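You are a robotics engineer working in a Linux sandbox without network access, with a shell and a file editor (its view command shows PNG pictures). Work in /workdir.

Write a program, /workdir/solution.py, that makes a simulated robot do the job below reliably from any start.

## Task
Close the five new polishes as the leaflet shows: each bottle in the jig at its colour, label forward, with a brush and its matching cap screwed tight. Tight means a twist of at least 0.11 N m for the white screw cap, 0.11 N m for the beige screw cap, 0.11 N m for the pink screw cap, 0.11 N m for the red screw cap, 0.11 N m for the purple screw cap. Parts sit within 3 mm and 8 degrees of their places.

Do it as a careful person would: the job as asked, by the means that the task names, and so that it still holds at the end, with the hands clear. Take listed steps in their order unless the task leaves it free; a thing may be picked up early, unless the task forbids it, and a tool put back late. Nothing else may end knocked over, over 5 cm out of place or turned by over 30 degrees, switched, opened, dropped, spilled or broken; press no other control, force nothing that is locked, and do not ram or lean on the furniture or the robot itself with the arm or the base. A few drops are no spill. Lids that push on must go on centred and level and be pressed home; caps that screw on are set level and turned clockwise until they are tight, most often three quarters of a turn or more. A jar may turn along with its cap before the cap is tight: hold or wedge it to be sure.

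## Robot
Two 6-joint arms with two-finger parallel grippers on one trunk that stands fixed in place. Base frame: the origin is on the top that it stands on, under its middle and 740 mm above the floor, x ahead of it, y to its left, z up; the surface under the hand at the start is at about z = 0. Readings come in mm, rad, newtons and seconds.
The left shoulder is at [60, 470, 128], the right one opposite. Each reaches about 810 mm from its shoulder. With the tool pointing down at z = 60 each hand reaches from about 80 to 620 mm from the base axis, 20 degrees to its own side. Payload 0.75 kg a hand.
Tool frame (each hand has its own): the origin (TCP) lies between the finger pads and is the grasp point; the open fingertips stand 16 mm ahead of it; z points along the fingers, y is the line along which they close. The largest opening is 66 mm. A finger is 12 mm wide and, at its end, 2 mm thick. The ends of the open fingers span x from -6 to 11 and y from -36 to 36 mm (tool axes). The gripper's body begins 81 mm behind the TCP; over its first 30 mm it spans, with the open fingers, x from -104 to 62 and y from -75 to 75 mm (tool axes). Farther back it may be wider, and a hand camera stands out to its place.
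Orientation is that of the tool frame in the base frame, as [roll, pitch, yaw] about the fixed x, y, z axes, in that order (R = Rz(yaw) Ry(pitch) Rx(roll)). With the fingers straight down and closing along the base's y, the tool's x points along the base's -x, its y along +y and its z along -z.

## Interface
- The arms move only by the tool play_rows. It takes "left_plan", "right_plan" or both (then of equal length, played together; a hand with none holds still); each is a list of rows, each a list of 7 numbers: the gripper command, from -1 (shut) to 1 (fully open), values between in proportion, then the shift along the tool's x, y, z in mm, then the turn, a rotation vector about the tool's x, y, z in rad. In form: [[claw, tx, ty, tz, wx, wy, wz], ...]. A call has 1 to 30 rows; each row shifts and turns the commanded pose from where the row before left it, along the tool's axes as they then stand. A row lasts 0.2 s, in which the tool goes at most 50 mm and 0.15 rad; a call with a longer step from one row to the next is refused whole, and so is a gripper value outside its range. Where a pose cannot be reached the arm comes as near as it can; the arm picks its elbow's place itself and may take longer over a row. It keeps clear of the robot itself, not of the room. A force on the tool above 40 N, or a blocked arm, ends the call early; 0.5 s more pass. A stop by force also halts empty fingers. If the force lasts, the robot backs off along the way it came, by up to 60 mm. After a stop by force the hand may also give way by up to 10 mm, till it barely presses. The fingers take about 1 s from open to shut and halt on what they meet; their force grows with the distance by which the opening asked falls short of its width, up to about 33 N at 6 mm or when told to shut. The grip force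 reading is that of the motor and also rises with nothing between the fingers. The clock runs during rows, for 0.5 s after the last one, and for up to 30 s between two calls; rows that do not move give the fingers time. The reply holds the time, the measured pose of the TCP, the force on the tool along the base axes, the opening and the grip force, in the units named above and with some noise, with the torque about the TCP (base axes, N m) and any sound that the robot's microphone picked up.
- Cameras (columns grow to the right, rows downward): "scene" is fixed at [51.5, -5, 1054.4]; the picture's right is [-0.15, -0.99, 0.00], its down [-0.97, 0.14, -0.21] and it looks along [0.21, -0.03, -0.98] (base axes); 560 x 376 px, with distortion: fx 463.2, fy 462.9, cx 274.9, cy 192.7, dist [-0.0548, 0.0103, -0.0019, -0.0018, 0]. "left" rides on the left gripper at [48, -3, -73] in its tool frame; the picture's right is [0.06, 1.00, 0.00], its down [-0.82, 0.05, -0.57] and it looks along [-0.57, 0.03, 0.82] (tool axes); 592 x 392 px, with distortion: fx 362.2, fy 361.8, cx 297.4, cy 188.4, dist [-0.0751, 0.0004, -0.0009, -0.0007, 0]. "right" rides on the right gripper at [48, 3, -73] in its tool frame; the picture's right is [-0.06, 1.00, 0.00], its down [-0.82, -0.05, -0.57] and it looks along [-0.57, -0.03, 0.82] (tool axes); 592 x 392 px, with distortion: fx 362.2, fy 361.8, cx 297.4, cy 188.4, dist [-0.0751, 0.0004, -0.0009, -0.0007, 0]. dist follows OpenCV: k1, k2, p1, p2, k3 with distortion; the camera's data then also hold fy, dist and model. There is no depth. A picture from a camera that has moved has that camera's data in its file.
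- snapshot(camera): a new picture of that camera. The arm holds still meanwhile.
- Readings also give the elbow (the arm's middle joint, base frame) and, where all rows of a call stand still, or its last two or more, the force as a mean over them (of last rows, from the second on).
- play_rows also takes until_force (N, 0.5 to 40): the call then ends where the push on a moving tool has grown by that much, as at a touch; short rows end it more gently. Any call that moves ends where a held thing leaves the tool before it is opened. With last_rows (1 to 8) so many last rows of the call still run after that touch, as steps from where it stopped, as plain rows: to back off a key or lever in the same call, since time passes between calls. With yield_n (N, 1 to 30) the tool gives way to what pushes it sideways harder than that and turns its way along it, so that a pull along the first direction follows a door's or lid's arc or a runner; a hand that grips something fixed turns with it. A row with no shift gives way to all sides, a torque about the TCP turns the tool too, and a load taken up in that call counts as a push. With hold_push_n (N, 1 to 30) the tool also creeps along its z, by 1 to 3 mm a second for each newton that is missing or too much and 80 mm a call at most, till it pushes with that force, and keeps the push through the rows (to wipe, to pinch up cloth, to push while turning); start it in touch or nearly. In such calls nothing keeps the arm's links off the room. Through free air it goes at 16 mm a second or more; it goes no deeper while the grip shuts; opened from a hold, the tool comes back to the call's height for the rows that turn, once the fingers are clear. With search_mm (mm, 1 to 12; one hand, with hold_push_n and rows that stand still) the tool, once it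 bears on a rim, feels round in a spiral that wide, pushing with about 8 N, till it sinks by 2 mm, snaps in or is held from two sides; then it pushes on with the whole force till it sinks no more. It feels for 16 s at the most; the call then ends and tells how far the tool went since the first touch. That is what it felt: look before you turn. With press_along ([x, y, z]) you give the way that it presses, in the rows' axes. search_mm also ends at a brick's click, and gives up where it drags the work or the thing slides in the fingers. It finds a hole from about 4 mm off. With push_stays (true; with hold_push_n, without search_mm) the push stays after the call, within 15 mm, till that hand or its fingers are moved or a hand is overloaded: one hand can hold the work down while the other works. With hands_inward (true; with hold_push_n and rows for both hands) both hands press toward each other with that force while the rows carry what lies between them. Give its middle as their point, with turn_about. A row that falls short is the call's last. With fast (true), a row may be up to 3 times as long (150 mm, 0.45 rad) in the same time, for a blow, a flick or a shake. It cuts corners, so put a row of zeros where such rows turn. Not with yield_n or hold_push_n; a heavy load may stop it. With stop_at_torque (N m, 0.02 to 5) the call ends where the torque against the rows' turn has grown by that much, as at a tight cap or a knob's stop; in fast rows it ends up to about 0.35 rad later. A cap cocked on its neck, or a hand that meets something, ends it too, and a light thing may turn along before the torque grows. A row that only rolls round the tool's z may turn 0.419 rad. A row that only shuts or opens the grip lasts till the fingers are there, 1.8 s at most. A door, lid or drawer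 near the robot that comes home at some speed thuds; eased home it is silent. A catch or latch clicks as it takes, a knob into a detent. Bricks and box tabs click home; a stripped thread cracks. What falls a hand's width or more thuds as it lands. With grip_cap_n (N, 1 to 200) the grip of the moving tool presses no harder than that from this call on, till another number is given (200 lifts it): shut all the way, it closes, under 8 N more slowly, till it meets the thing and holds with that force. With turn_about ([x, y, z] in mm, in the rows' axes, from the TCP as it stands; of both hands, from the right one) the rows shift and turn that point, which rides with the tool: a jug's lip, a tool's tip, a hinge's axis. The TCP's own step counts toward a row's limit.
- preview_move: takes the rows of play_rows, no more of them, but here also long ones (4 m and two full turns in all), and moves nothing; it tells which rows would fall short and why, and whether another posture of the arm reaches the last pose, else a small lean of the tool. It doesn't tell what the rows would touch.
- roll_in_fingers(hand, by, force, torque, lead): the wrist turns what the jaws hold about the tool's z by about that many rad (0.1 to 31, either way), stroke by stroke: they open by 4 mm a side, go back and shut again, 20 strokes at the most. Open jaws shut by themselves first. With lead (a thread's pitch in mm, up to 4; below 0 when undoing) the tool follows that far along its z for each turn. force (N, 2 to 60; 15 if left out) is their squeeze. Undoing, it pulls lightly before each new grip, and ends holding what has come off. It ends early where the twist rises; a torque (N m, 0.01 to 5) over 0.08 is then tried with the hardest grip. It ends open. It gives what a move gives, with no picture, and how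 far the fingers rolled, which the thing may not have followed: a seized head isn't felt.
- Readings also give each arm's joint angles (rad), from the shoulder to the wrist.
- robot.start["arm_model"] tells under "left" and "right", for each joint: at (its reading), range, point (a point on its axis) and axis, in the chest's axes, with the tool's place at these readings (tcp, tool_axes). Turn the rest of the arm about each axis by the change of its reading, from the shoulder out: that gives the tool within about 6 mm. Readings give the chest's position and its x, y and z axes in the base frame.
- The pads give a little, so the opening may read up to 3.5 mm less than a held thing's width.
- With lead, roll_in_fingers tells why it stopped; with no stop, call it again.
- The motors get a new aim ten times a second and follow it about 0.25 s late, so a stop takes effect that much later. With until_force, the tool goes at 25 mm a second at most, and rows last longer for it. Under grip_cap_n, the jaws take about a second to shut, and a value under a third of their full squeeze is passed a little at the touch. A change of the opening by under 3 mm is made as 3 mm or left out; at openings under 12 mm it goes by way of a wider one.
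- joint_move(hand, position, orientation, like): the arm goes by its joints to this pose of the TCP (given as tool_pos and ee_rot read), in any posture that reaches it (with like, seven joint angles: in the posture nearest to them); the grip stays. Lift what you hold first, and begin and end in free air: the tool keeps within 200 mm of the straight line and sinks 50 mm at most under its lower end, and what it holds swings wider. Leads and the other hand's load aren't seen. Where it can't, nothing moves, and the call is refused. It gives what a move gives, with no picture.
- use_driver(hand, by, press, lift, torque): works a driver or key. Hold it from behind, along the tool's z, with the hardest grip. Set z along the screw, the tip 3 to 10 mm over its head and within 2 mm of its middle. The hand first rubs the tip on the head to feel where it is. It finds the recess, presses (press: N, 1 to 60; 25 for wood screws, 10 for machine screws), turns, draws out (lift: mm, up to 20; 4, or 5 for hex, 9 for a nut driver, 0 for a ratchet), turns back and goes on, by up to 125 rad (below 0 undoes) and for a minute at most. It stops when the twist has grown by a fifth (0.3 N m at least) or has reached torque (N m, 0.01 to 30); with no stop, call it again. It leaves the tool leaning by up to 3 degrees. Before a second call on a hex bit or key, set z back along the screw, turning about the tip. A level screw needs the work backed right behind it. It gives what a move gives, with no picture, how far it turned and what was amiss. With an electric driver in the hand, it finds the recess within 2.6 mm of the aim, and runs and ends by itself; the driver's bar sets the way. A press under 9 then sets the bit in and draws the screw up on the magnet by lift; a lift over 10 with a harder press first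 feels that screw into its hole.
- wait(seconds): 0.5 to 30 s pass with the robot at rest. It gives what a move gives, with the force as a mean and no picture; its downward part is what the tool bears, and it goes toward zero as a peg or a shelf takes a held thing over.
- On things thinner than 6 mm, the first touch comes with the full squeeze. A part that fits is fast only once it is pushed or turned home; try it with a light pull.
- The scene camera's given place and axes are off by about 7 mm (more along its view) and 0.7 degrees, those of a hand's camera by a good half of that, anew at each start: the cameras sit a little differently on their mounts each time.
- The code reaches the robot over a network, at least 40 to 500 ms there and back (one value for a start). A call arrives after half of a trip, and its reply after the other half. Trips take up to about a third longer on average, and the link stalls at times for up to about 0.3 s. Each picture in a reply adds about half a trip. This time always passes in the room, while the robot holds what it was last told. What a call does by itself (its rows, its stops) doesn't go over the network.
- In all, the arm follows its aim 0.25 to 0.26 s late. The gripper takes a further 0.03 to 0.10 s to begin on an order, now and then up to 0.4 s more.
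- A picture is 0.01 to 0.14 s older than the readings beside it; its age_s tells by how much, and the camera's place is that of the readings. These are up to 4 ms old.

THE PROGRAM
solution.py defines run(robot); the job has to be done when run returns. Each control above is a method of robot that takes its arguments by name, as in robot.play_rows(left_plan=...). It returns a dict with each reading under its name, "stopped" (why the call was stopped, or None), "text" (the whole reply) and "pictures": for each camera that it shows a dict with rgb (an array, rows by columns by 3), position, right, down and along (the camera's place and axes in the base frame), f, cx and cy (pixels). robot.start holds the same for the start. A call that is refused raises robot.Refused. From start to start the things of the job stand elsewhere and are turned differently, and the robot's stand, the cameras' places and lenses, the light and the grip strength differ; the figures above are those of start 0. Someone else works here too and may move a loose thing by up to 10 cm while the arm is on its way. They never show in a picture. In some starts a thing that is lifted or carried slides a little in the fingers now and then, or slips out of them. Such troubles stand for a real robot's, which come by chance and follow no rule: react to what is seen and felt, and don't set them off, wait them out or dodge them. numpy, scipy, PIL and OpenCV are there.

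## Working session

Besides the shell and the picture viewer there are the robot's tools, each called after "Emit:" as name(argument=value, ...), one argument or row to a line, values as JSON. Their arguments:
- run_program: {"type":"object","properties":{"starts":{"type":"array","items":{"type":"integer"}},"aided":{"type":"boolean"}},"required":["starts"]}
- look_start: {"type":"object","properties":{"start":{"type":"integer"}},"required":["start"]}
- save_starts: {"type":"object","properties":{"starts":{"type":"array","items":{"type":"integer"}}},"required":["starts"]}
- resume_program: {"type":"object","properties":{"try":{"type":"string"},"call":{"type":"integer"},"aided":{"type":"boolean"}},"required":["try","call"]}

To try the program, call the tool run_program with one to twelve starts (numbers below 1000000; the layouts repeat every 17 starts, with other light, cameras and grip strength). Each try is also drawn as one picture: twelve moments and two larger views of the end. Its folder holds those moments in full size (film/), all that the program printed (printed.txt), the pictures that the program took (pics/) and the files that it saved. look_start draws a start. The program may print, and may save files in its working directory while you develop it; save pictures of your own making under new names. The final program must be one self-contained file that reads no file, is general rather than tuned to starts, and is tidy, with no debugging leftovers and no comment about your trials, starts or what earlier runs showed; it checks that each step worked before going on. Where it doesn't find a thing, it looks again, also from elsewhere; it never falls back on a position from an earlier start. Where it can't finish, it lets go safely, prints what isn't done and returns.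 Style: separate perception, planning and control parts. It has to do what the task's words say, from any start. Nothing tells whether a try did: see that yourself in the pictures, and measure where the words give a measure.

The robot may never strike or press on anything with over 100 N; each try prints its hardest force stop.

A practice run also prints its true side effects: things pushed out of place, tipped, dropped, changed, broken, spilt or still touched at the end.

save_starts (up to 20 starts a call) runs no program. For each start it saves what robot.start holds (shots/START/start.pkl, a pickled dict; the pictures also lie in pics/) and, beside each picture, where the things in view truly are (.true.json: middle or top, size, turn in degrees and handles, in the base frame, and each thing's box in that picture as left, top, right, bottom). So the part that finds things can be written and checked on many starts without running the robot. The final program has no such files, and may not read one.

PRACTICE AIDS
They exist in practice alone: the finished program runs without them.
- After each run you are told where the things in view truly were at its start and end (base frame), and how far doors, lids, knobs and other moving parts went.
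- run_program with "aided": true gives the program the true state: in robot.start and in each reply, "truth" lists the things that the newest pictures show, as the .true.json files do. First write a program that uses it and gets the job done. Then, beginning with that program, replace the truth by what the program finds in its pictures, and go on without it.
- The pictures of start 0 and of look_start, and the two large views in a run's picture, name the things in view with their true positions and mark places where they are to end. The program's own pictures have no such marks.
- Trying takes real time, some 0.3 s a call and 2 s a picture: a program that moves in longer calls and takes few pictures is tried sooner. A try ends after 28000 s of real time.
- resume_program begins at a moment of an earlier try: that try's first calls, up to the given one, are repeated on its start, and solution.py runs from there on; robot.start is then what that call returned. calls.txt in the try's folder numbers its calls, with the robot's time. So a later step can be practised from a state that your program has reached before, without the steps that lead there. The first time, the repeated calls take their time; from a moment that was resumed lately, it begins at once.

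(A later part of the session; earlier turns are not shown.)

```bash
cd /workdir/dev/src; cat d_things.py
```

```text
# ======================================================================================================================
# Perception: finding the things
# ======================================================================================================================

def blobs(view, mask, z, least, most):
    """Middles, at the height z, of the mask's patches whose area in square mm lies within the bounds."""
    mask = cv2.medianBlur(mask.astype(np.uint8) & view.free, 3)
    _, _, stats, middles = cv2.connectedComponentsWithStats(cv2.morphologyEx(mask, cv2.MORPH_CLOSE, np.ones((5, 5))))
    points = view.on_level(np.nan_to_num(middles), z)[1:]
    area = stats[1:, cv2.CC_STAT_AREA] / view.scale(points) ** 2
    return points[(area > least) & (area < most)]


def colour_scores(views, points, poses, colour, unseen=0.0):
    """For each pose, the share of these points that show in this colour (one for all, or one for each)."""
    placed, few = apply(poses, points), 0.2 * len(points)
    agree = sum(view.has_colour(placed, colour).sum(1) for view in views)
    return (agree + few * unseen) / (sum(view.shows(placed).sum(1) for view in views) + few)


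def row_poses(points, places):
    """Level poses that put two neighbours in a row of places on two of the points."""
    pitch = np.linalg.norm(places[1] - places[0])
    return [shift(*(a + b)[:2] / 2) @ turn(Z, bearing(b - a)) @ shift(*-(p + q)[:2] / 2)
            for a, b in itertools.permutations(points, 2) if abs(np.linalg.norm(b - a) / pitch - 1) < 0.15
            for p, q in zip(places, places[1:])]


def on_table(slide, spin):
    """The prior for a thing that is known to lie flat at its height."""
    return trust([slide, slide, 0.3, 0.1, 0.1, spin])


def find_jig(view, near=None):
    """The jig in one picture, by its row of coloured dots, trusting the camera's place only roughly."""
    guesses = row_poses(blobs(view, view.mask(*TINTED), DOTS[0, Z], 30, 300), DOTS) + ([] if near is None else [near])
    if not guesses:
        return None
    dots, colours = np.vstack([circle(3, 0, 4) + dot for dot in DOTS[1:]]), np.repeat(TINTED, 4)
    scores = edge_scores([view], JIG[::2], np.array(guesses), 7) + colour_scores([view], dots, np.array(guesses), colours)
    fits = [fit_outline([view], JIG, guesses[i], trust([12, 12, 12, 3, 3, 4]), (7, 5, 3, 2, 1.3, 1))
            for i in np.argsort(-scores)[:3]]
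    fits = [fit for fit in fits if fit.quality > 0.6 and fit.shown > 0.35
            and colour_scores([view], dots, fit.pose[None], colours)[0] > 0.4]
    return max(fits, key=lambda fit: fit.quality * (fit.shown + 1), default=None)


def calibrate(sightings, jig):
    """Set the arms' errors so that all sightings (view, jig in the camera's frame, information) agree; return the jig."""
    models = list({view.model: None for view, _, _ in sightings})
    size = len(ArmModel.SPREAD)
    jitter = np.diag([0.35, 0.35, 0.45, 0.002, 0.002, 0.002]) ** 2
    roots = np.array([np.linalg.cholesky(np.linalg.inv(np.linalg.inv(information + 1e-6 * np.eye(6)) + jitter)).T
                      for _, _, information in sightings])
    q, seen = np.array([view.q for view, _, _ in sightings]), np.array([local for _, local, _ in sightings])

    def level(x):
        return shift(*x[-3:-1]) @ turn(Z, x[-1] / 100)

    def misfits(x):
        cameras = np.zeros_like(seen)
        for i, model in enumerate(models):
            model.set_errors(x[i * size:(i + 1) * size] * ArmModel.SPREAD)
            own = np.array([view.model is model for view, _, _ in sightings])
            cameras[own] = model.camera(q[own])
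        return np.einsum("nij,nj->ni", roots, gap(cameras @ seen, level(x)))

    def residuals(x):
        misfit = misfits(x)
        softened = misfit / (1 + (misfit ** 2).sum(1, keepdims=True) / 25) ** 0.35
        return np.r_[softened.ravel(), x[:-3]]

    start = np.r_[np.concatenate([model.errors / ArmModel.SPREAD for model in models]), jig[:2, 3], 100 * bearing(jig[:3, X])]
    solution = least_squares(residuals, start, max_nfev=30).x
    return level(solution), np.linalg.norm(misfits(solution), axis=1)


def find_leaflet(views):
    """The leaflet, by its cream sheet and its frames; it may stand anywhere ahead and face the robot more or less."""
    sheet = apply(SHEET, np.column_stack(grid(np.linspace(-195, 195, 14), np.linspace(-145, 40, 8), [0])))
    around = np.column_stack(grid(np.linspace(-240, 240, 13), [-15], [0]))
    around = np.vstack([around, apply(SHEET, np.column_stack(grid([-225, 225], np.linspace(-140, 0, 4), [0])))])
    best = shift(450) @ turn(Z, -np.pi / 2)
    for reach, angle, count in ((np.array([180, 300]), 0.7, 15), (np.array([30, 45]), 0.1, 9), (np.array([9, 12]), 0.03, 7)):
        x, y, yaw = grid(*(np.linspace(-r, r, count) for r in (*reach, angle)))
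        poses = shift(x, y) @ best @ turn(Z, yaw)
        placed = apply(poses, np.vstack([sheet, around]))
        cream = sum(view.shows(placed) * (view.has_colour(placed, WHITE) - 0.5) for view in views)
        scores = cream @ np.r_[np.ones(len(sheet)), np.full(len(around), -2.0)]
        best = poses[np.argmax(scores)]
    poses = fit_outline(views, LEAFLET, best, on_table(10, 3), (7, 4, 2)).pose @ shift(np.arange(-90, 91, 4))
    fit = fit_outline(views, LEAFLET, poses[np.argmax(edge_scores(views, LEAFLET, poses, 7))], on_table(10, 3), (4, 2))
    return fit.pose if colour_scores(views, sheet, fit.pose[None], WHITE)[0] > 0.4 else None


def find_rack(views):
    """The black rack, by the row of bright brush heads on it."""
    guesses, heads = [], HOLES + [0, 0, 47]
    for view in views:
        spots = cv2.morphologyEx(np.log(view.rgb[..., 1] + 0.02), cv2.MORPH_TOPHAT, np.ones((35, 35))) > 0.55
        guesses += row_poses(blobs(view, spots & ~view.mask(*TINTED), heads[0, Z], 50, 300), heads)
    if not guesses:
        return None
    views = sorted(views, key=lambda view: -view.shows(np.array(guesses)[:, :3, 3]).mean())[:8]
    scores = edge_scores(views, RACK[::2], np.array(guesses), 7, unseen=1.0)
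    fits = [fit_outline(views, RACK, guesses[i], on_table(6, 3), (5, 3, 1.5)) for i in np.argsort(-scores)[:3]]
    best = max(fits, key=lambda fit: fit.quality)
    return best.pose if best.quality > 0.4 else None


@dataclass(eq=False)
class Part:
    """A bottle, brush or cap, and what is known of it."""
    kind: Kind
    colour: int
    pose: np.ndarray = None                     # None while it has not been found
    last: np.ndarray = None                     # where it was last seen, while it is missing
    sunk: float = -1.0                          # up to this height it is hidden in what holds it
    oriented: bool = False                      # whether its label's side, or its mouth's end, is known
    views: list = field(default_factory=list)   # views of it where it is now
    looks: int = 0                              # how many of these were taken from close by
    pocket: int = None                          # where it has been set in
    turned: float = 0.0                         # how far it has been screwed on
    tight: bool = False

    def __str__(self):
        return "brush" if self.kind is BRUSHES else f"{COLOURS[self.colour]} {self.kind.name}"

    @property
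    def nested(self):
        return self.sunk > 0 or self.pocket is not None

    @property
    def middle(self):
        """The middle of as much of it as shows."""
        return apply(self.pose, [0, 0, self.mid_height])[0]

    @property
    def mid_height(self):
        return (max(self.sunk, 0) + self.kind.height) / 2

    @property
    def core(self):
        return apply(self.pose, self.kind.core.mean(0))[0]

    @property
    def outline(self):
        return self.kind.outline[self.kind.outline[:, Z] > self.sunk]


def silhouette(view, part, pose):
    return cv2.convexHull(view.project(apply(pose, part.outline[::3, POINT])).astype(np.int32))


def cover(view, part, pose):
    """The part's silhouette in pixels that show, the share of them in its colour, and that share just around it."""
    hull, pace = silhouette(view, part, pose), int(np.clip(2 * view.scale(pose[:3, 3]), 2, 10))
    inside, near, far = (np.zeros(view.free.shape, np.uint8) for _ in range(3))
    for mask, width in ((inside, 1), (near, 2 * pace), (far, 5 * pace)):
        cv2.polylines(cv2.fillConvexPoly(mask, hull, 1), [hull], True, 1, width)
    inside, ring, match = (inside & view.free) > 0, (far & ~near & view.free) > 0, view.mask(part.colour)
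    return inside.sum(), (match & inside).sum() / (inside.sum() + 1), (match & ring).sum() / (ring.sum() + 1)


def likeness(views, part, fit):
    """How much the pictures look like the part at the fitted pose: near 1 for the part itself, under 0.5 for none."""
    if part.kind is BRUSHES:
        aside = [view for view in views if part.sunk < 0 and unit(view.eye - fit.pose[:3, 3]) @ fit.pose[:3, Z] < 0.975]
        dark, pale = (float(np.squeeze(colour_scores(aside, points, fit.pose[None], colour, unseen=1.0)))
                      for points, colour in ((BRUSHES.core, BLACK), (STEM, PALE)))
        return (fit.quality + 0.15) * min(1.0, dark / 0.5) * min(1.0, pale / 0.85, fit.shown / 0.4)
    area, fill, spill = np.array([cover(view, part, fit.pose) for view in views]).T
    fill, spill = (area @ share / (area.sum() + 1) for share in (fill, spill))
    return (fit.quality + 0.3 * fill - spill * (part.sunk < 0)) * min(1.0, fill / 0.25, fit.shown / 0.4)


def best_views(views, point, count):
    """The sharpest few views that show the neighbourhood of a point."""
    around = point + circle(14, 0, 8)
    worth = [view.shows(around).mean() ** 3 * view.scale(point) for view in views]
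    return [views[i] for i in np.argsort(worth)[::-1][:count] if worth[i] > 0.1]


def fit_about(views, part, pose, height, prior, spreads):
    """Fit a part, the prior applying to the point at this height on its axis."""
    centred = part.outline - np.r_[0, 0, height, np.zeros(10)]
    fit = fit_outline(views, centred, pose @ shift(z=height), prior, spreads)
    fit.pose = fit.pose @ shift(z=-height)
    return fit


def is_upright(pose):
    return abs(pose[Z, Z]) > 0.95


def refit(views, part, pose, slide=3.0, rise=1.5, tilt=0.2):
    """A part's pose near the given one, and its likeness; slide, rise and tilt (degrees) tell how far off that may be."""
    prior = trust([slide, slide, rise, tilt, tilt, 8]) + (0 if part.kind.square else trust([np.inf] * 5 + [0.2], pose[:3, :3]))
    fit = fit_about(views, part, pose, part.mid_height, prior, (3, 2, 1.3, 1))
    return fit.pose, likeness(views, part, fit)


def best_first(pairs):
    return sorted(pairs, key=lambda pair: -pair[1])


def colouring(views, part, poses):
    """For each pose, from 0 to 1, how well the colours there suit the part."""
    scores = colour_scores(views, part.kind.core, poses, part.colour)
    return scores * colour_scores(views, STEM, poses, PALE) ** 2 if part.kind is BRUSHES else scores


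def rough_scores(views, part, poses):
    """A quick measure of how much the pictures look like the part at each pose."""
    return edge_scores(views, part.outline[::3], poses, 3, unseen=0.3) + 0.3 * colouring(views, part, poses)


def wander(views, part, pose, spread, count=250):
    """The most likely pose about a guess, found by random steps of this spread (angles in degrees) that narrow."""
    random, centre = np.random.default_rng(0), shift(*part.kind.core.mean(0))
    best = (pose @ centre)[None]
    for scale in 0.65 ** np.arange(6):
        steps = scale * np.r_[spread[:3], np.radians(spread[3:])] * random.normal(size=(count, 6))
        trials = np.concatenate([best, nudge(best[random.integers(len(best), size=count)], steps)])
        best = trials[np.argsort(-rough_scores(views, part, trials @ inverse(centre)))[:10]]
    return best[0] @ inverse(centre)


def rest_poses(kind, rest, level, eye, points, yaws):
    """Poses of a part that rests in this way on a level, its core on the ray from the eye through one of the points."""
    (tilt, height), (index, yaw) = rest, grid(range(len(points)), yaws)
    poses = shift(z=level + height) @ turn(Z, yaw) @ turn(Y, np.radians(tilt)) @ inverse(kind.middle)
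    cores, rays = apply(poses, kind.core.mean(0))[:, 0], points[index] - eye
    return shift(*(eye + rays * (cores[:, Z:] - eye[Z]) / rays[:, Z:] - cores).T) @ poses


def fit_resting(views, part, point, levels):
    """The best few poses, with their likeness, of a part that rests on one of the levels near where the first view shows the point."""
    kind, guesses = part.kind, []
    around = point + min(kind.width / 2, 9) * np.column_stack(grid(np.linspace(-1, 1, 7), np.linspace(-1, 1, 7), [0]))
    for rest, level in itertools.product(kind.rests, levels):
        span = 2 * np.pi if rest[0] else np.pi / 2 if kind.square else 0.1
        yaws = np.arange(0, span, np.pi / (36 if kind is BRUSHES else 12))
        poses = rest_poses(kind, rest, level, views[0].eye, around, yaws)
        poses = poses[np.argsort(-colouring(views, part, poses))[:max(49, len(poses) // 4)]]
        scores = rough_scores(views, part, poses)
        guesses.append((poses[np.argmax(scores)], scores.max()))
    return best_first(refit(views, part, pose) for pose, _ in best_first(guesses)[:4])


def fit_leaning(views, part, guess):
    """The pose and likeness of a part that may lean on something; one that nearly stands is taken to stand."""
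    pose, like = refit(views, part, wander(views, part, guess, [4, 4, 7, 25, 25, 25]), rise=3, tilt=6)
    if abs(pose[Z, Z]) < 0.985:
        return pose, like
    upright = nudge(pose @ part.kind.middle, np.r_[0, 0, 0, np.cross(pose[:3, Z], UP) * np.sign(pose[Z, Z])])
    return refit(views, part, upright @ inverse(part.kind.middle))


def fit_loose(views, part, levels):
    """The pose and likeness of a loose part that is known only roughly, by two views or more."""
    fits = fit_resting(views, part, part.core, levels)
    if len(views) > 1 and fits[0][1] < part.kind.likeness + 0.15:
        pose, like = best_first(fit_leaning(views, part, guess) for guess, _ in fits)[0]
        if like > fits[0][1] + 0.1:
            return pose, like
    return fits[0]


def colour_spots(views, part):
    """Places where the part's colour shows as it would on the part."""
    points = np.vstack([bristle_spots(view, part) if part.kind is BRUSHES
                        else blobs(view, view.mask(part.colour), 20.0, 170, 2600) for view in views])
    spots = []
    for point in points:
        if all(np.linalg.norm(point - spot) > 14 for spot in spots):
            near = points[np.linalg.norm(points - point, axis=1) < 14]
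            spots.append(point if part.kind is BRUSHES else np.median(near, 0))
    return spots


def bristle_spots(view, brush):
    """The dark spots from which something like a brush extends, the most likely first."""
    rows, columns = np.nonzero(view.mask(BLACK)[::3, ::3])
    if not len(rows):
        return np.zeros((0, 3))
    points = view.on_level(3 * np.c_[columns, rows], 6.0)
    points = points[np.unique(np.round(points / 4), axis=0, return_index=True)[1]]
    worth = np.zeros(len(points))
    for rest in BRUSHES.rests:
        poses = rest_poses(BRUSHES, rest, BOARD_TOP / 2, view.eye, points, np.arange(0, 6.28 if rest[0] else 0.1, np.pi / 18))
        scores = edge_scores([view], brush.outline[::9], poses, 5, unseen=0.5) * colouring([view], brush, poses)
        worth = np.maximum(worth, scores.reshape(len(points), -1).max(1))
    return points[np.argsort(-worth)[:np.count_nonzero(worth > 0.03)]]


def fit_held(view, part, hold):
    """The pose in the tool frame of a part that was held like this, and whether it has slid."""
    height = part.kind.pinches[0][0]
    prior = trust([1.0, 0.5, 1.0, 0.3, 0.7, 0.3], view.tool[:3, :3])
    pinch = hold @ shift(z=height)
    x, z, pitch = grid(np.arange(-6, 6.1, 1.0), np.arange(-6, 10.1, 1.0), np.radians(np.arange(-30, 30.1, 2.5)))
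    slid = view.tool @ shift(x + pinch[X, 3], pinch[Y, 3], z + pinch[Z, 3]) @ turn(Y, pitch) @ make_pose(hold[:3, :3], [0, 0, 0])
    slid = slid @ shift(z=-height)
    scores = edge_scores([view], part.outline[::4], slid, 3)
    kept, *others = (fit_about([view], part, guess, height, prior, (4, 3, 2, 1.3))
                     for guess in [view.tool @ hold, *slid[np.argsort(-scores)[:3]]])
    best = max(others, key=lambda fit: fit.quality)
    say('     alt',round(kept.quality,2),round(best.quality,2),(gap(inverse(view.tool)@best.pose@shift(z=height),pinch)*[1,1,1,57,57,57])[[0,2,4]])
    fit = best if best.quality > kept.quality + 0.2 else kept
    return inverse(view.tool) @ fit.pose, fit is best


def unhidden(eye, points, obstacles):
    """Whether no obstacle lies between the eye and any of the points."""
    rays = points[:, None] + unit(eye - points)[:, None] * np.arange(4, 110, 4)[:, None]
    return all(distance(rays, obstacle).min() > 0 for obstacle in obstacles)


def sharpness(eye, face):
    """Pixels for each mm, about, of a flat face (a pose with z pointing out of it) where it is most foreshortened."""
    way = eye - face[:3, 3]
    return 362 * (way @ face[:3, Z]) / (way ** 2).sum(-1)


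def label_evidence(view, face):
    """Above zero where a bottle's face shows a bright label with a dark line of text, below zero where it is blank."""
    def detail(image):
        return cv2.GaussianBlur(image, (0, 0), 1.2) - cv2.GaussianBlur(image, (0, 0), 5)

    x, y = np.meshgrid(np.arange(-15, 15.1, 0.5), np.arange(16, -18.1, -0.5))
    label = sum(shade * ((np.abs(x) < half_x) & (np.abs(y - row) < half_y)) for shade, half_x, half_y, row in LABEL_PRINT)
    label = detail(cv2.GaussianBlur(label.astype(np.float32), (0, 0), 1))
    pixels = view.project(apply(face, np.c_[x.ravel(), y.ravel(), 0 * x.ravel()])).reshape(*x.shape, 2)
    seen = detail(np.log(view.sample(view.rgb, pixels)[..., 0] + 0.02))
    match = sum(cv2.matchTemplate(seen[top - 6:bottom + 6, left - 4:right + 4], label[top:bottom, left:right],
                                  cv2.TM_CCOEFF_NORMED) for top, bottom, left, right in ((12, 55, 6, 55), (22, 43, 12, 49)))
    return (match.max() / 2 - 0.57) / 0.1


def mouth_evidence(view, face):
    """Above zero where a cap's end shows a dark hole, below zero where it is closed."""
    def light(*radii):
        points = apply(face, np.vstack([circle(radius, 0) for radius in radii]))
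        return np.median(np.log(view.sample(view.rgb, view.project(points)).sum(1) + 0.03))

    return (light(8.3, 9) - light(1.5, 3, 4.5) - 0.22) / 0.1


def telling_faces(part):
    """The poses that a part might have for all that its outline tells, each with the face that would then be marked."""
    if part.kind is BOTTLES:
        return [(pose, pose @ LABEL) for pose in part.pose @ turn(Z, np.arange(4) * np.pi / 2)]
    return [(pose, pose @ turn(X, np.pi)) for pose in (part.pose, part.pose @ shift(z=CAPS.height) @ turn(Y, np.pi))]


def legibility(part, eye, face, obstacles):
    """From 0 to 1, how well the mark on a face can be made out from there."""
    least = 0.4 if part.kind is BOTTLES else 0.25
    share = np.clip((sharpness(eye, face) - least) / 0.3, 0, 1)
    return share if share > 0 and unhidden(eye, apply(face, rectangle(7, 6, 0)), obstacles) else 0.0


def face_evidence(part, views, obstacles):
    """For each telling face, what the views say for (+) or against (-) its bearing the label or the mouth."""
    read = label_evidence if part.kind is BOTTLES else mouth_evidence
    evidence = []
    for _, face in telling_faces(part):
        weights = [(view, legibility(part, view.eye, face, obstacles)) for view in views
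                   if view.shows(apply(face, rectangle(12, 11, 0, 5))).all()]
        evidence.append(sum(weight * np.clip(read(view, face), -1.6, 1.6) for view, weight in weights if weight))
    return np.clip(evidence, -2, 3)
```

```bash
cd /workdir/dev/src; cat e_space.py f_plan.py
```

```text
# ======================================================================================================================
# Planning: room to move
# ======================================================================================================================

def spheres(radius, xs, ys, zs):
    return np.column_stack(grid(xs, ys, zs, [radius]))


def finger_points(opening, side, step=5.0):
    """Points along the four long edges of one finger, in the tool frame, section by section."""
    zs = np.r_[np.arange(FINGER[0, 0], -10, -step), np.arange(-10, FINGER[-1, 0] - 1, -2 * step)]
    x0, x1, inner, outer = (np.interp(-zs, -FINGER[:, 0], FINGER[:, i]) for i in range(1, 5))
    return np.stack([np.c_[x, side * (opening / 2 + y), zs] for x in (x0, x1) for y in (inner, outer)], 1)


def hand_spheres(opening):
    """The gripper as spheres (x, y, z, radius) in the tool frame; the bulky parts carry a safety margin."""
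    edges = np.vstack([finger_points(opening, side) for side in (-1, 1)])
    fingers = np.vstack([edges.reshape(-1, 3), ((edges[:, :2] + edges[:, 2:]) / 2).reshape(-1, 3)])
    return np.vstack([
        np.c_[fingers, np.clip(-0.06 * fingers[:, Z], 0, 3)],
        spheres(19, [-19, 13], np.linspace(-62, 62, 7), [-87]),                # rail
        spheres(14, [32, 48], [0], [-78]),                                     # camera
        spheres(16, [-96], [-14, 14], [-104, -118]),                           # box on the back of the hand
        spheres(18, [-74, -50], [-12, 12], [-120]),
        spheres(48, [0], [0], [-140, -170, -200])])                            # wrist


def box(pose, size, centre=(0, 0, 0), rounding=0.0):
    """An obstacle: a box about a centre in the frame pose, its upright edges rounded."""
    return inverse(pose @ shift(*centre)), np.array(size) / 2 - [rounding, rounding, 0], rounding


def column(x, y, radius, height):
    return box(shift(x, y), (2 * radius, 2 * radius, 2 * height), rounding=radius)


def distance(points, obstacle):
    to_box, half, rounding = obstacle
    excess = np.abs(points @ to_box[:3, :3].T + to_box[:3, 3]) - half
    flat = np.hypot(np.maximum(excess[..., X], 0), np.maximum(excess[..., Y], 0))
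    flat += np.minimum(np.maximum(excess[..., X], excess[..., Y]), 0) - rounding
    height = excess[..., Z]
    return np.hypot(np.maximum(flat, 0), np.maximum(height, 0)) + np.minimum(np.maximum(flat, height), 0)


def clearance(model, tools, body, obstacles, enough=20.0):
    """For each tool pose, the least distance of the body's spheres and the forearm from table and obstacles.

    It is negative for a pose that the arm cannot take.
    """
    q = model.joints(tools)
    result = np.full(len(tools), -99.0)
    reached = joint_room(q) > -0.03
    if reached.any():
        forearm = spheres(42, [0], [0], np.linspace(0, FOREARM - 40, 6))
        points = np.concatenate([apply(tools[reached], body[:, :3]),
                                 apply(model.links(q[reached])[0], forearm[:, :3])], 1)
        radii = np.r_[body[:, 3], forearm[:, 3]]
        room = np.minimum((points[..., Z] - radii).min(1), enough)
        middle = points.mean(0)
        scatter = np.linalg.norm(points - middle, axis=2).max(0) + radii
        for obstacle in obstacles:
            near = distance(middle, obstacle) < scatter + enough
            if near.any():
                room = np.minimum(room, (distance(points[:, near], obstacle) - radii[near]).min(1))
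        result[reached] = room
    return result


def line(start, goal, step):
    """Poses after start on the straight way to goal."""
    change = gap(goal, start)
    count = int(max(1, np.ceil(np.linalg.norm(change[:3]) / step), np.ceil(np.linalg.norm(change[3:]) / 0.1)))
    return np.array([nudge(start, change * (i + 1) / count) for i in range(count)])


def sweep(model, a, b, step):
    """Tool poses on the way from the joint angles a to b, along which every joint turns evenly."""
    fine = model.tool(np.linspace(a, b, 21))
    change = gap(fine[1:], fine[:-1])
    pace = np.maximum(np.linalg.norm(change[:, :3], axis=1) / step, np.linalg.norm(change[:, 3:], axis=1) / 0.12)
    return model.tool(np.linspace(a, b, int(np.ceil(20 * pace.max() + 1e-6)) + 1)[1:])


def route(model, start, goal, body, obstacles, step=35.0):
    """A free way between two tool poses, as low and direct as it can be; None if there is none.

    Where needed the hand rises, draws in toward its shoulder, and swings aside, away from the robot's mast.
    """
    def lifted(pose, height, inward):
        back = inward * unit((SHOULDER[model.hand] - pose[:3, 3]) * [1, 1, 0])
        return shift(*back[:2], max(0.0, height - pose[Z, 3])) @ pose

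    def way(first, second, aside, pace):
        a, b = model.joints(first), model.joints(second)
        swing = aside * np.sign(SHOULDER[model.hand][Y]) * np.eye(6)[0]
        corners = [a, a + swing, b + swing, b] if aside else [a, b]
        legs = [sweep(model, before, after, pace) for before, after in zip(corners, corners[1:])]
        up, down = ([] if np.allclose(*ends) else [line(*ends, pace)] for ends in ((start, first), (second, goal)))
        return np.concatenate(up + legs + down)

    needed = np.clip(clearance(model, np.array([start, goal]), body, obstacles).min() - 1, -20, 10)
    for aside, inward, height in itertools.product((0, 0.35, 0.7), (0, 50, 120), (0, 110, 140, 170, 210, 260)):
        ends = np.array([lifted(start, height, inward), lifted(goal, height, inward)])
        if joint_room(model.joints(ends)).min() > -0.03:
            if clearance(model, way(*ends, aside, 10.0), body, obstacles).min() > needed:
                return way(*ends, aside, step)
    return None


def viewpoints(model, target, headings, leans, ranges, row=-0.12):
    """Tool poses from which the camera sees the target from a distance, a little above the picture's middle."""
    heading, lean, far = grid(headings, leans, ranges)
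    seen = apply(model.lens, far[:, None] * unit(np.array([0, row, 1.0])))
    return shift(*target) @ attitude(heading, lean) @ shift(*-seen.T)


# ======================================================================================================================
# Planning: the scene, grips and moves
# ======================================================================================================================

TIP, PAD = FINGER[0, 0], 3.2    # z of the fingertips and x of their middle, in the tool frame
LEEWAY = 9.0                    # how much wider than a part the fingers open
STANDOFF = 45.0                 # how far above a grip the hand arrives and leaves
BASES = {hand: column(*SHOULDER[hand][:2], 110, 82) for hand in HANDS}
ROBOT = [column(0, 0, 50, 50), column(0, 0, 40, 100), column(0, 0, 21, 1100), *BASES.values(),
         *(column(*SHOULDER[hand][:2], 55, 180) for hand in HANDS)]


class Scene:
    """Where the things are, as far as that is known."""

    def __init__(self):
        self.jig = self.rack = self.leaflet = None
        self.mapped = False
        self.bottles, self.caps = ([Part(kind, colour) for colour in range(5)] for kind in (BOTTLES, CAPS))
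        self.brushes = [Part(BRUSHES, BLACK, oriented=True) for _ in range(5)]
        self.no_room = []       # ground that is not bare table

    @property
    def parts(self):
        return self.bottles + self.brushes + self.caps

    def seat(self, kind, pocket, turned=0.0):
        """The pose of a part that has been set in its place and, if it is a cap, screwed on by this angle."""
        return self.jig @ shift(*POCKETS[pocket, :2], kind.seat - min(THREAD_PITCH * turned / (2 * np.pi), THREAD_LENGTH))

    def lacking(self, pocket):
        """The kind of part that is next to be put in or tightened at a pocket; None once its polish is closed."""
        filled = [part.kind for part in self.parts if part.pocket == pocket and (part.tight or part.kind is not CAPS)]
        return next((kind for kind in (BOTTLES, BRUSHES, CAPS) if kind not in filled), None)

    def nests(self, part):
        """A missing part as it would be in each free hole or place that it may have fallen into."""
        kind = part.kind
        pockets = [i for i in range(5) if self.lacking(i) is kind and (kind is not CAPS or i == part.colour)]
        places = [(self.seat(kind, i, part.turned), None if kind is BOTTLES else i) for i in pockets]
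        if kind is BRUSHES:
            places += [(self.rack @ shift(*hole), None) for hole in HOLES]
        taken = [other.pose[:3, 3] for other in self.parts if other.kind is kind and other.pose is not None]
        return [Part(kind, part.colour, pose, sunk=kind.sunk, pocket=pocket) for pose, pocket in places
                if all(np.linalg.norm(pose[:3, 3] - other) > 15 for other in taken)]

    def levels(self, kind, point):
        """The heights of what a part may rest on near a point."""
        tops = [(self.jig, JIG_SIZE)] + ([(self.rack, RACK_SIZE)] if kind is BRUSHES else [])
        return [0.0, BOARD_TOP] + [size[Z] for pose, size in tops if distance(point * [1, 1, 0], box(pose, size)) < 25]

    def furniture(self):
        stand = box(shift(400) @ turn(Z, -np.pi / 2) @ turn(X, np.radians(54)), (700, 340, 200), (0, 170, -100))
        if self.leaflet is not None:
            stand = box(self.leaflet @ SHEET, (*SHEET_SIZE + [30, 10], 200), (0, 0, -95))
        right_end = -530 if self.rack is None else self.rack[Y, 3] - 355
        things = ROBOT + [stand, box(shift(690, right_end - 200), (1000, 400, 2000)), box(shift(y=805), (2000, 400, 2000))]
        if self.jig is not None:
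            things.append(box(self.jig, JIG_SIZE, (0, 0, JIG_SIZE[Z] / 2)))
        if self.rack is not None:
            things.append(box(self.rack, RACK_SIZE, (0, 0, RACK_SIZE[Z] / 2)))
            things.append(box(self.rack, BOARD_SIZE * [1, 1, 2], BOARD_MIDDLE, 10))
        return things

    def bodies(self, *left_out):
        return [box(part.pose, (2 * half, 2 * half, top - foot), (0, 0, (foot + top) / 2), min(half, 4.5 if half == 14 else half))
                for part in self.parts if part.pose is not None and part not in left_out
                for half, foot, top in part.kind.sections]

    def obstacles(self, *left_out):
        """All that a hand must keep clear of; until the parts have been mapped, that is all the space they could fill."""
        unknown = [] if self.mapped else [box(shift(), (1200, 1400, 140))]
        return self.furniture() + self.bodies(*left_out) + unknown

    def has_room(self, part, *rivals):
        """Whether a part could be where it is thought to be without standing in something else."""
        axis = apply(part.pose, np.linspace(2, part.kind.height - 2, 8)[:, None] * UP)
        room = min(distance(axis, obstacle).min() for obstacle in self.furniture() + self.bodies(part, *rivals))
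        return part.nested or room > part.kind.width / 2 - 12

    def is_open_ground(self, point):
        """Whether a part could lie there: on the table, and not in the robot or behind the leaflet's foot."""
        along, behind, _ = apply(inverse(self.leaflet), point)[0]
        return (-60 < point[X] < 600 and abs(point[Y]) < 620 and not (behind > -8 and abs(along) < 260 + behind / 2)
                and min(distance(point, obstacle) for obstacle in ROBOT) > 0)

    def free_spots(self, part, count=6):
        """Well spread places on the bare table with the most room around them."""
        points = np.column_stack(grid(np.arange(90, 400, 20), np.arange(-380, 381, 20), [2.0]))
        room = np.min([distance(points, obstacle) for obstacle in self.obstacles(part) + self.no_room], 0)
        worth = np.minimum(room, 75) - 0.03 * np.abs(points[:, Y]) - 0.03 * np.abs(points[:, X] - 230)
        spots = []
        for i in np.argsort(-worth):
            if room[i] > 32 and self.is_open_ground(points[i]) and all(np.linalg.norm(points[i] - s) > 90 for s in spots):
                spots.append(points[i])
        return spots[:count]


def held_spheres(kind, hold):
    """A held part as spheres in the tool frame."""
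    rows = [[0, 0, z, half * (1.25 if half == 14 else 1)] for half, foot, top in kind.sections
            for z in np.linspace(foot + 0.7 * half, top - 0.7 * half, 4)]
    return np.c_[apply(hold, np.array(rows)[:, :3]), np.array(rows)[:, 3]]


def grips(kind):
    """Tool poses in a part's frame, and how much each is disliked."""
    side, lean, choice = grid(np.arange(4 if kind.square else 1) * np.pi / 2, np.radians(kind.leans), range(len(kind.pinches)))
    height, depth = np.array(kind.pinches)[choice].T
    blind = np.clip(-lean, 0, 0.4)      # leaning this way, the camera sees little of the part's lower end
    return shift(z=height) @ attitude(side, lean) @ shift(-PAD, 0, depth - TIP), 0.35 * choice + blind * (1 if kind is BRUSHES else 0.1)


def twins(kind, pose):
    """The poses that come to the same; for a part that lies, only those that let the fingers close about level."""
    if kind.square:
        return pose[None]
    if is_upright(pose):
        return pose @ turn(Z, np.arange(0, 6.28, np.pi / 12))
    return pose @ turn(Z, bearing(pose[Z]) + np.add(*grid([0, np.pi], np.radians([0, -12, 12, -24, 24]))))


def ease(model, tools, kind, obstacles):
    """How easily an arm works at these tool poses and on the way down to them: up to 3, or -inf where it cannot."""
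    flat = tools.reshape(-1, 4, 4)
    body = hand_spheres(kind.width + LEEWAY)
    result = np.full(len(flat), -np.inf)
    room = np.min([joint_room(model.joints(shift(z=height) @ flat)) for height in (0, STANDOFF + 10)], 0)
    able = np.flatnonzero((room > 0.07) & (apply(flat, body[-20:, :3])[..., Z].min(1) > 15))
    low = clearance(model, flat[able], body, obstacles, 4)
    able, low = able[low > 0.8], low[low > 0.8]
    above = np.min([clearance(model, shift(z=height) @ flat[able], body, obstacles, 8) for height in (8, 22, STANDOFF)], 0)
    value = np.minimum(low / 3, 1) + above / 8 + np.minimum(room[able] / 0.3, 1)
    lean = np.arccos(np.clip(-flat[able, Z, Z], -1, 1))
    value -= 0.6 * lean + 1.5 * np.maximum(lean - 0.9, 0) + 1.5 * np.abs(flat[able, Z, Y])
    from_base = (distance(apply(flat[able], body[:, :3]), BASES[model.hand]) - body[:, 3]).min(1, initial=18)
    value -= (18 - from_base) / 12
    for mishap in model.mishaps:
        value -= np.exp(-((gap(flat[able], mishap) / [25, 25, 25, 0.3, 0.3, 0.3]) ** 2).sum(1))
    result[able] = np.where(above > 0.8, value, -np.inf)
    return result.reshape(tools.shape[:-2])


@dataclass
class Move:
    """One hand takes a part with this grip (its pose in the part's frame) and sets it at the goal."""
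    model: ArmModel
    part: Part
    grip: np.ndarray
    goal: np.ndarray
    pocket: int     # None where the part is only laid down, to be taken anew
    worth: float


class Planner:
    """Finds how a part gets to its goal: in one move or, where no grip suits both ends, by way of the table."""

    def __init__(self, models, scene, part):
        self.models, self.scene, self.part = models, scene, part
        self.grips, self.dislike = grips(part.kind)
        self.obstacles = scene.obstacles(part)
        lowest = apply(part.pose, part.kind.outline[:, POINT])[:, Z].min()
        if BOARD_TOP / 2 < lowest < 1.5 * BOARD_TOP and part.kind is not CAPS and part.sunk < 0:
            self.obstacles.append(column(*part.middle[:2], 45, BOARD_TOP))
        self.taking = {model: self.rate(model, part.pose) for model in models}

    def rate(self, model, pose, among=None):
        """The ease of each grip (columns) on each twin (rows) of a pose; only grips among the given ones are rated."""
        poses = twins(self.part.kind, pose)
        among = np.ones(len(self.grips), bool) if among is None else among
        result = np.full((len(poses), len(self.grips)), -np.inf)
        result[:, among] = ease(model, poses[:, None] @ self.grips[among], self.part.kind, self.obstacles)
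        return result

    def worth(self, first, second):
        first, second = first.max(0), second.max(0)
        return 0.6 * np.minimum(first, second) + 0.2 * (first + second) - self.dislike

    def move(self, goal, pocket):
        """The best single move to the goal, or None."""
        moves = []
        for model, taking in self.taking.items():
            worth = self.worth(taking, self.rate(model, goal, np.isfinite(taking.max(0))))
            best = np.argmax(worth)
            if np.isfinite(worth[best]):
                twin = twins(self.part.kind, self.part.pose)[np.argmax(taking[:, best])]
                grip = inverse(self.part.pose) @ twin @ self.grips[best]
                moves.append(Move(model, self.part, grip, goal, pocket, worth[best]))
        return max(moves, key=lambda move: move.worth, default=None)

    def detour(self, goal):
        """The best move to a place on the table from which another leads to the goal, or None."""
        setting = {model: self.rate(model, goal) for model in self.models}
        best, most = None, -np.inf
        for rest in table_rests(self.scene, self.part, self.part.kind.steady):
            onward = max(self.worth(self.rate(model, rest, np.isfinite(there.max(0))), there).max()
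                         for model, there in setting.items())
            move = self.move(rest, None) if onward > most else None
            if move and min(move.worth, onward) > most:
                best, most = move, min(move.worth, onward)
        return best


def plan(models, scene, parts, pocket):
    """The best next move that brings one of these parts toward a pocket, or None.

    A part of which it is not known which way round it is goes to open ground, where that can be seen.
    """
    goal = scene.seat(parts[0].kind, pocket)
    planners = [Planner(models, scene, part) for part in parts]
    moves = [planner.move(goal, pocket) for planner in planners if planner.part.oriented]
    if not any(move and move.worth > 1.85 for move in moves):
        moves += [planner.detour(goal) for planner in planners[:2]]
    return max(filter(None, moves), key=lambda move: move.worth - 0.5 * (move.pocket is None), default=None)


def table_rests(scene, part, ways):
    """Poses in which a part may be put down on the bare table, in the first few of the ways in which it can rest."""
    for spot, (tilt, height) in itertools.product(scene.free_spots(part), part.kind.rests[:ways]):
        for yaw in np.arange(0, 6.28, np.pi / 6) if tilt or part.kind.square else [0.0]:
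            yield shift(*spot[:2], height) @ turn(Z, yaw) @ turn(Y, np.radians(tilt)) @ inverse(part.kind.middle)


def screwing_sweep(model, cap, obstacles):
    """An upright tool pose on the cap and the widest turn of the wrist that is free from there; None if none is."""
    q = model.joints(cap @ shift(z=CAPS.height - 5) @ attitude(0.0, 0.0))
    if np.isnan(q).any():
        return None, 0.0
    angles = np.linspace(-2.8, 2.8, 57)
    tools = model.tool(np.c_[np.tile(q[:5], (len(angles), 1)), angles])
    body = hand_spheres(CAPS.width + LEEWAY + 2)
    free = np.min([clearance(model, shift(z=height) @ tools, body, obstacles) for height in (-7, 0, 25)], 0) > 3
    runs = [list(run) for is_free, run in itertools.groupby(range(len(angles)), lambda i: free[i]) if is_free]
    if not runs:
        return None, 0.0
    run = max(runs, key=len)
    return tools[run[0]], angles[run[-1]] - angles[run[0]]
```

```bash
cd /workdir/dev/src; cat g_arm.py j_job.py
```

```text
# ======================================================================================================================
# Control: one arm
# ======================================================================================================================

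class Setback(Exception):
    """A step did not go as planned; the job looks again and tries anew."""


class Arm:
    """Moves one hand to true poses, making up for the friction in its joints."""

    STIR = np.array([0.001, 0.003, 0.002, 0.002, 0.002, 0.003])     # smaller steps do not count as a joint's motion
    LEEWAYS = np.array([0.2, 0.2, 1.2, 0.014, 0.014, 0.014])      # shifts and turns that matter equally when steering
    TOUCH = 7.0                                                     # N; friction alone reads as less than this

    def __init__(self, robot, hand):
        self.robot, self.hand, self.reply = robot, hand, robot.start
        self.model = ArmModel(hand, inverse(self.read_pose()) @ camera_pose(robot.start["pictures"][hand]))
        self.aim = self.q               # where the joints are told to be
        self.trend = np.zeros(6)        # the way each joint went last
        self.driven = np.zeros(6, bool)
        self.width = self.opening

    def read_pose(self):
        axes = Rotation.from_euler("xyz", self.reply[self.hand + "_ee_rot"]).as_matrix()
        return make_pose(axes, self.reply[self.hand + "_tool_pos"])

    @property
    def q(self):
        return backward(self.hand, self.read_pose())

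    @property
    def pose(self):
        return self.model.tool(self.q)

    @property
    def opening(self):
        return self.reply[self.hand + "_opening"]

    @property
    def push(self):
        """The force in N with which the hand presses down."""
        return self.reply.get(self.hand + "_mean force", self.reply[self.hand + "_force"])[Z]

    @property
    def twist(self):
        """The torque in N m that the wrist exerts about the tool's axis."""
        return -float(np.dot(self.reply[self.hand + "_moment"], self.read_pose()[:3, Z]))

    def play(self, steps, rest=0, **options):
        """Play rows (shift and turn in the tool's axes) and some still ones; return why they stopped, if they did."""
        claw = float(np.clip(self.width / 33 - 1, -1, 1))
        rows = [[claw, *map(float, step)] for step in list(steps) + [np.zeros(6)] * rest]
        for first in range(0, len(rows), 30):
            try:
                self.reply = self.robot.play_rows(**{self.hand + "_plan": rows[first:first + 30]}, **options)
            except self.robot.Refused as refusal:
                self.aim = self.q
                raise Setback(f"a move was refused: {refusal}") from None
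            if self.reply["stopped"] or "out of reach" in self.reply["text"]:
                self.aim = self.q
                return self.reply["stopped"] or "out of reach"
        return None

    def command(self, aims, rest):
        """Send the joints' aims through these values, the first of which is the present one."""
        poses = forward(self.hand, np.array(aims))[1]
        steps = gap(inverse(poses[:-1]) @ poses[1:], np.eye(4))
        parts = np.ceil(np.maximum(np.linalg.norm(steps[:, :3], axis=1) / 49, np.linalg.norm(steps[:, 3:], axis=1) / 0.148))
        if parts.max() > 1:
            finer = [np.linspace(a, b, int(max(n, 1)) + 1)[1:] for a, b, n in zip(aims, aims[1:], parts)]
            return self.command([aims[0], *np.vstack(finer)], rest)
        self.aim = aims[-1]
        stopped = self.play(steps, rest)
        if stopped:
            raise Setback(f"the {self.hand} arm was stopped: {stopped}")

    def drive(self, targets, rest):
        """Go through joint angles, each joint's aim leading it by as much as its friction takes."""
        if np.isnan(targets).any():
            raise Setback("a pose is out of reach")
        before, aims = self.q, [self.aim]
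        lead, self.driven = self.aim - before, np.zeros(6, bool)
        for q in targets:
            moves = np.abs(q - before) > self.STIR
            self.trend, before = np.where(moves, np.sign(q - before), self.trend), np.where(moves, q, before)
            self.driven |= moves
            lead = np.where(self.driven, self.trend * slack(q), lead)
            aims.append(q + lead)
        self.command(aims, rest)

    def learn(self):
        """After a move through free air, take what friction does not explain for an offset of the joints."""
        q = self.q
        lead = self.aim - q
        self.aim = q + np.clip(lead + 0.7 * self.driven * (self.trend * slack(q) - lead), -slack(q), slack(q))

    def follow(self, path, rest=2):
        """Go through true tool poses in free air."""
        self.drive(self.model.joints(np.asarray(path)), rest)
        self.learn()

    def steer(self, goal, point):
        """Step toward a goal so that a point of the tool gets to its place.

        Shoulder and elbow are hard to reverse by a known amount, so a slight tilt of the wrist is preferred to that.
        """
        q, exact = self.q, self.model.joints(goal)
        if not np.isnan(exact).any():
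            effect = gap(self.model.tool(exact + 1e-4 * np.eye(6)) @ shift(*point), goal @ shift(*point)) / 1e-4
            effect, heavy = effect.T / self.LEEWAYS[:, None], self.trend * [0, 1, 1, 0, 0, 0]
            onward = lsq_linear(effect, effect @ (exact - q), (np.where(heavy > 0, 0, -1), np.where(heavy < 0, 0, 1)), "bvls")
            if onward.cost < 1.0:
                exact = q + onward.x
        self.drive([exact], rest=2)

    def offset(self, goal, point):
        """Where a point of the tool is, from its place in the goal."""
        return (apply(self.pose, point) - apply(goal, point))[0]

    def centre(self, goal, point, within):
        """Without changing its height, bring a point of the tool over its place in the goal."""
        level = shift(z=self.offset(goal, point)[Z]) @ goal
        trail=[] #D
        for tries in range(5):
            offset = self.offset(level, point)
            trail.append(f"{np.hypot(*offset[:2]):.1f}/{offset[Z]:.1f}") #D
            if np.hypot(*offset[:2]) < within * (1 + tries / 5):
                break
            self.steer(level, point)
            self.learn()
        if len(trail)>1: say('   centre',*trail) #D

    def descend(self, goal, point, until=0.0, step=6.0, give=9.0):
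        """Lower a point of the tool straight toward its place till it is this high over it; return its height.

        It ends early where the hand is borne: where it presses, or lags behind its aim by more than give.
        """
        level = height = self.offset(goal, point)[Z]
        trail=[] #D
        while height > until + 0.9 and height - level < (2.5 if self.push > self.TOUCH else give):
            asked = max((height - until) / np.ceil((height - until) / step), 2)
            level -= asked
            self.steer(shift(z=level) @ goal, point)
            before, height = height, self.offset(goal, point)[Z]
            trail.append(f"{np.hypot(*self.offset(goal,point)[:2]):.1f}/{height:.1f}({height-level:+.1f},{self.push:.0f}N)") #D
            if before - height > asked / 2 and self.push < self.TOUCH:
                self.learn()
                level = height
        say('   descend',until,*trail,np.degrees(gap(goal,self.pose)[3:]).round(1))
        return height

    def feel(self):
        """Press down lightly and feel round in a small spiral till what is held sinks in."""
        self.play([], rest=2, hold_push_n=3, search_mm=3, press_along=(-UP @ self.read_pose()[:3, :3]).tolist())
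        self.aim = self.q

    def relax(self):
        """Stop pressing on whatever the hand touches."""
        self.command([self.aim, self.q], rest=2)

    def rise(self, height):
        """Go straight up, as far as the arm reaches."""
        path = line(self.pose, shift(z=height) @ self.pose, 10)
        reached = np.cumprod(joint_room(self.model.joints(path)) > -0.01).astype(bool)
        if reached.any():
            self.follow(path[reached])

    def jaws(self, width):
        if abs(width - self.width) > 0.5:
            self.width = width
            self.play([], rest=4)

    def snap(self):
        return View(self.robot.snapshot(camera=self.hand)["pictures"][self.hand], self.model, self.opening)

    def roll(self, angle, step, lead=0.0, rest=0, **options):
        """Turn about the tool's axis alone, advancing by the lead for each turn."""
        count = max(1, int(np.ceil(abs(angle) / step)))
        row = np.array([0, 0, lead / (2 * np.pi), 0, 0, 1]) * angle / count
        self.aim = backward(self.hand, forward(self.hand, self.aim)[1] @ shift(z=row[Z] * count) @ turn(Z, angle))
        return self.play([row] * count, rest, **options)


# ======================================================================================================================
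# The job
# ======================================================================================================================

class Job:
    """The leaflet's steps in their order: all bottles, all brushes, then the caps."""

    def __init__(self, robot):
        self.scene = Scene()
        self.robot = Robot(robot, self.scene)
        self.watch = Watch(self.robot, self.scene)
        self.handling = Handling(self.robot, self.watch, self.scene)

    def plan(self, parts, pocket):
        move = plan([arm.model for arm in self.robot.arms], self.scene, parts, pocket)
        if move is None:
            parts[0].looks = 0
            raise Setback(f"no hand can bring the {parts[0]} to its place")
        return move

    def advance(self, kind, pocket):
        """Make one move toward having a part of this kind in place at a pocket."""
        self.watch.find_missing()
        if self.scene.lacking(pocket) is not kind:
            return
        parts = [part for part in self.scene.parts
                 if part.kind is kind and (part.pocket is None if kind is BRUSHES else part.colour == pocket)]
        known = [part for part in parts if part.pose is not None]
        part = self.plan(known, pocket).part if len(known) > 1 else (known or parts)[0]
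        if part.pocket is not None:
            self.handling.screw(part)
            return
        self.watch.study(part)
        if part.pocket is None:
            move = self.plan([part], pocket)
            say('MOVE',part,pocket,move.model.hand,np.degrees(np.arcsin(np.clip(move.grip[Z,X],-1,1))).round(),np.degrees(np.arccos(-0.99999*move.grip[Z,Z])).round(),np.degrees(np.arccos(-0.99999*(part.pose@move.grip)[Z,Z])).round(),move.pocket is not None,round(move.worth,1),part.middle)
            self.handling.carry(move)

    def persist(self, step, done):
        """Repeat a step until it has its effect, or has gone wrong or led nowhere too often."""
        patience = 12
        while patience > 0 and not done():
            try:
                step()
                patience -= 2
            except Setback as setback:
                print("setback:", setback)
                say('SETBACK',setback)
                self.handling.get_clear()
                patience -= 3

    def work(self):
        scene = self.scene
        self.persist(self.watch.map_scene, lambda: scene.mapped)
        for kind, hand in ((BOTTLES, "left"), (BRUSHES, "right"), (CAPS, "right")) if scene.mapped else ():
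            far_first = np.argsort(-np.linalg.norm(apply(scene.jig, POCKETS) - SHOULDER[hand], axis=1)).tolist()
            for pocket in 2 * far_first:
                self.persist(lambda: self.advance(kind, pocket), lambda: scene.lacking(pocket) is not kind)

    def finish(self):
        """Let go, take the hands away, and tell what has been done and what has not."""
        if self.handling.part is not None:
            self.handling.put_down()
        for arm in self.robot.arms:
            self.persist(lambda: self.robot.park(arm), lambda: arm in self.robot.waiting)
        undone = {BOTTLES: "its bottle is not in the jig", BRUSHES: "it has no brush", CAPS: "its cap is not screwed tight"}
        for pocket, colour in enumerate(COLOURS):
            kind = self.scene.lacking(pocket)
            print(f"{colour} polish:", f"not done, {undone[kind]}" if kind else "closed")
            say('RESULT',colour,kind and kind.name)


def run(robot):
    job = Job(robot)
    try:
        job.work()
    finally:
        job.finish()
```

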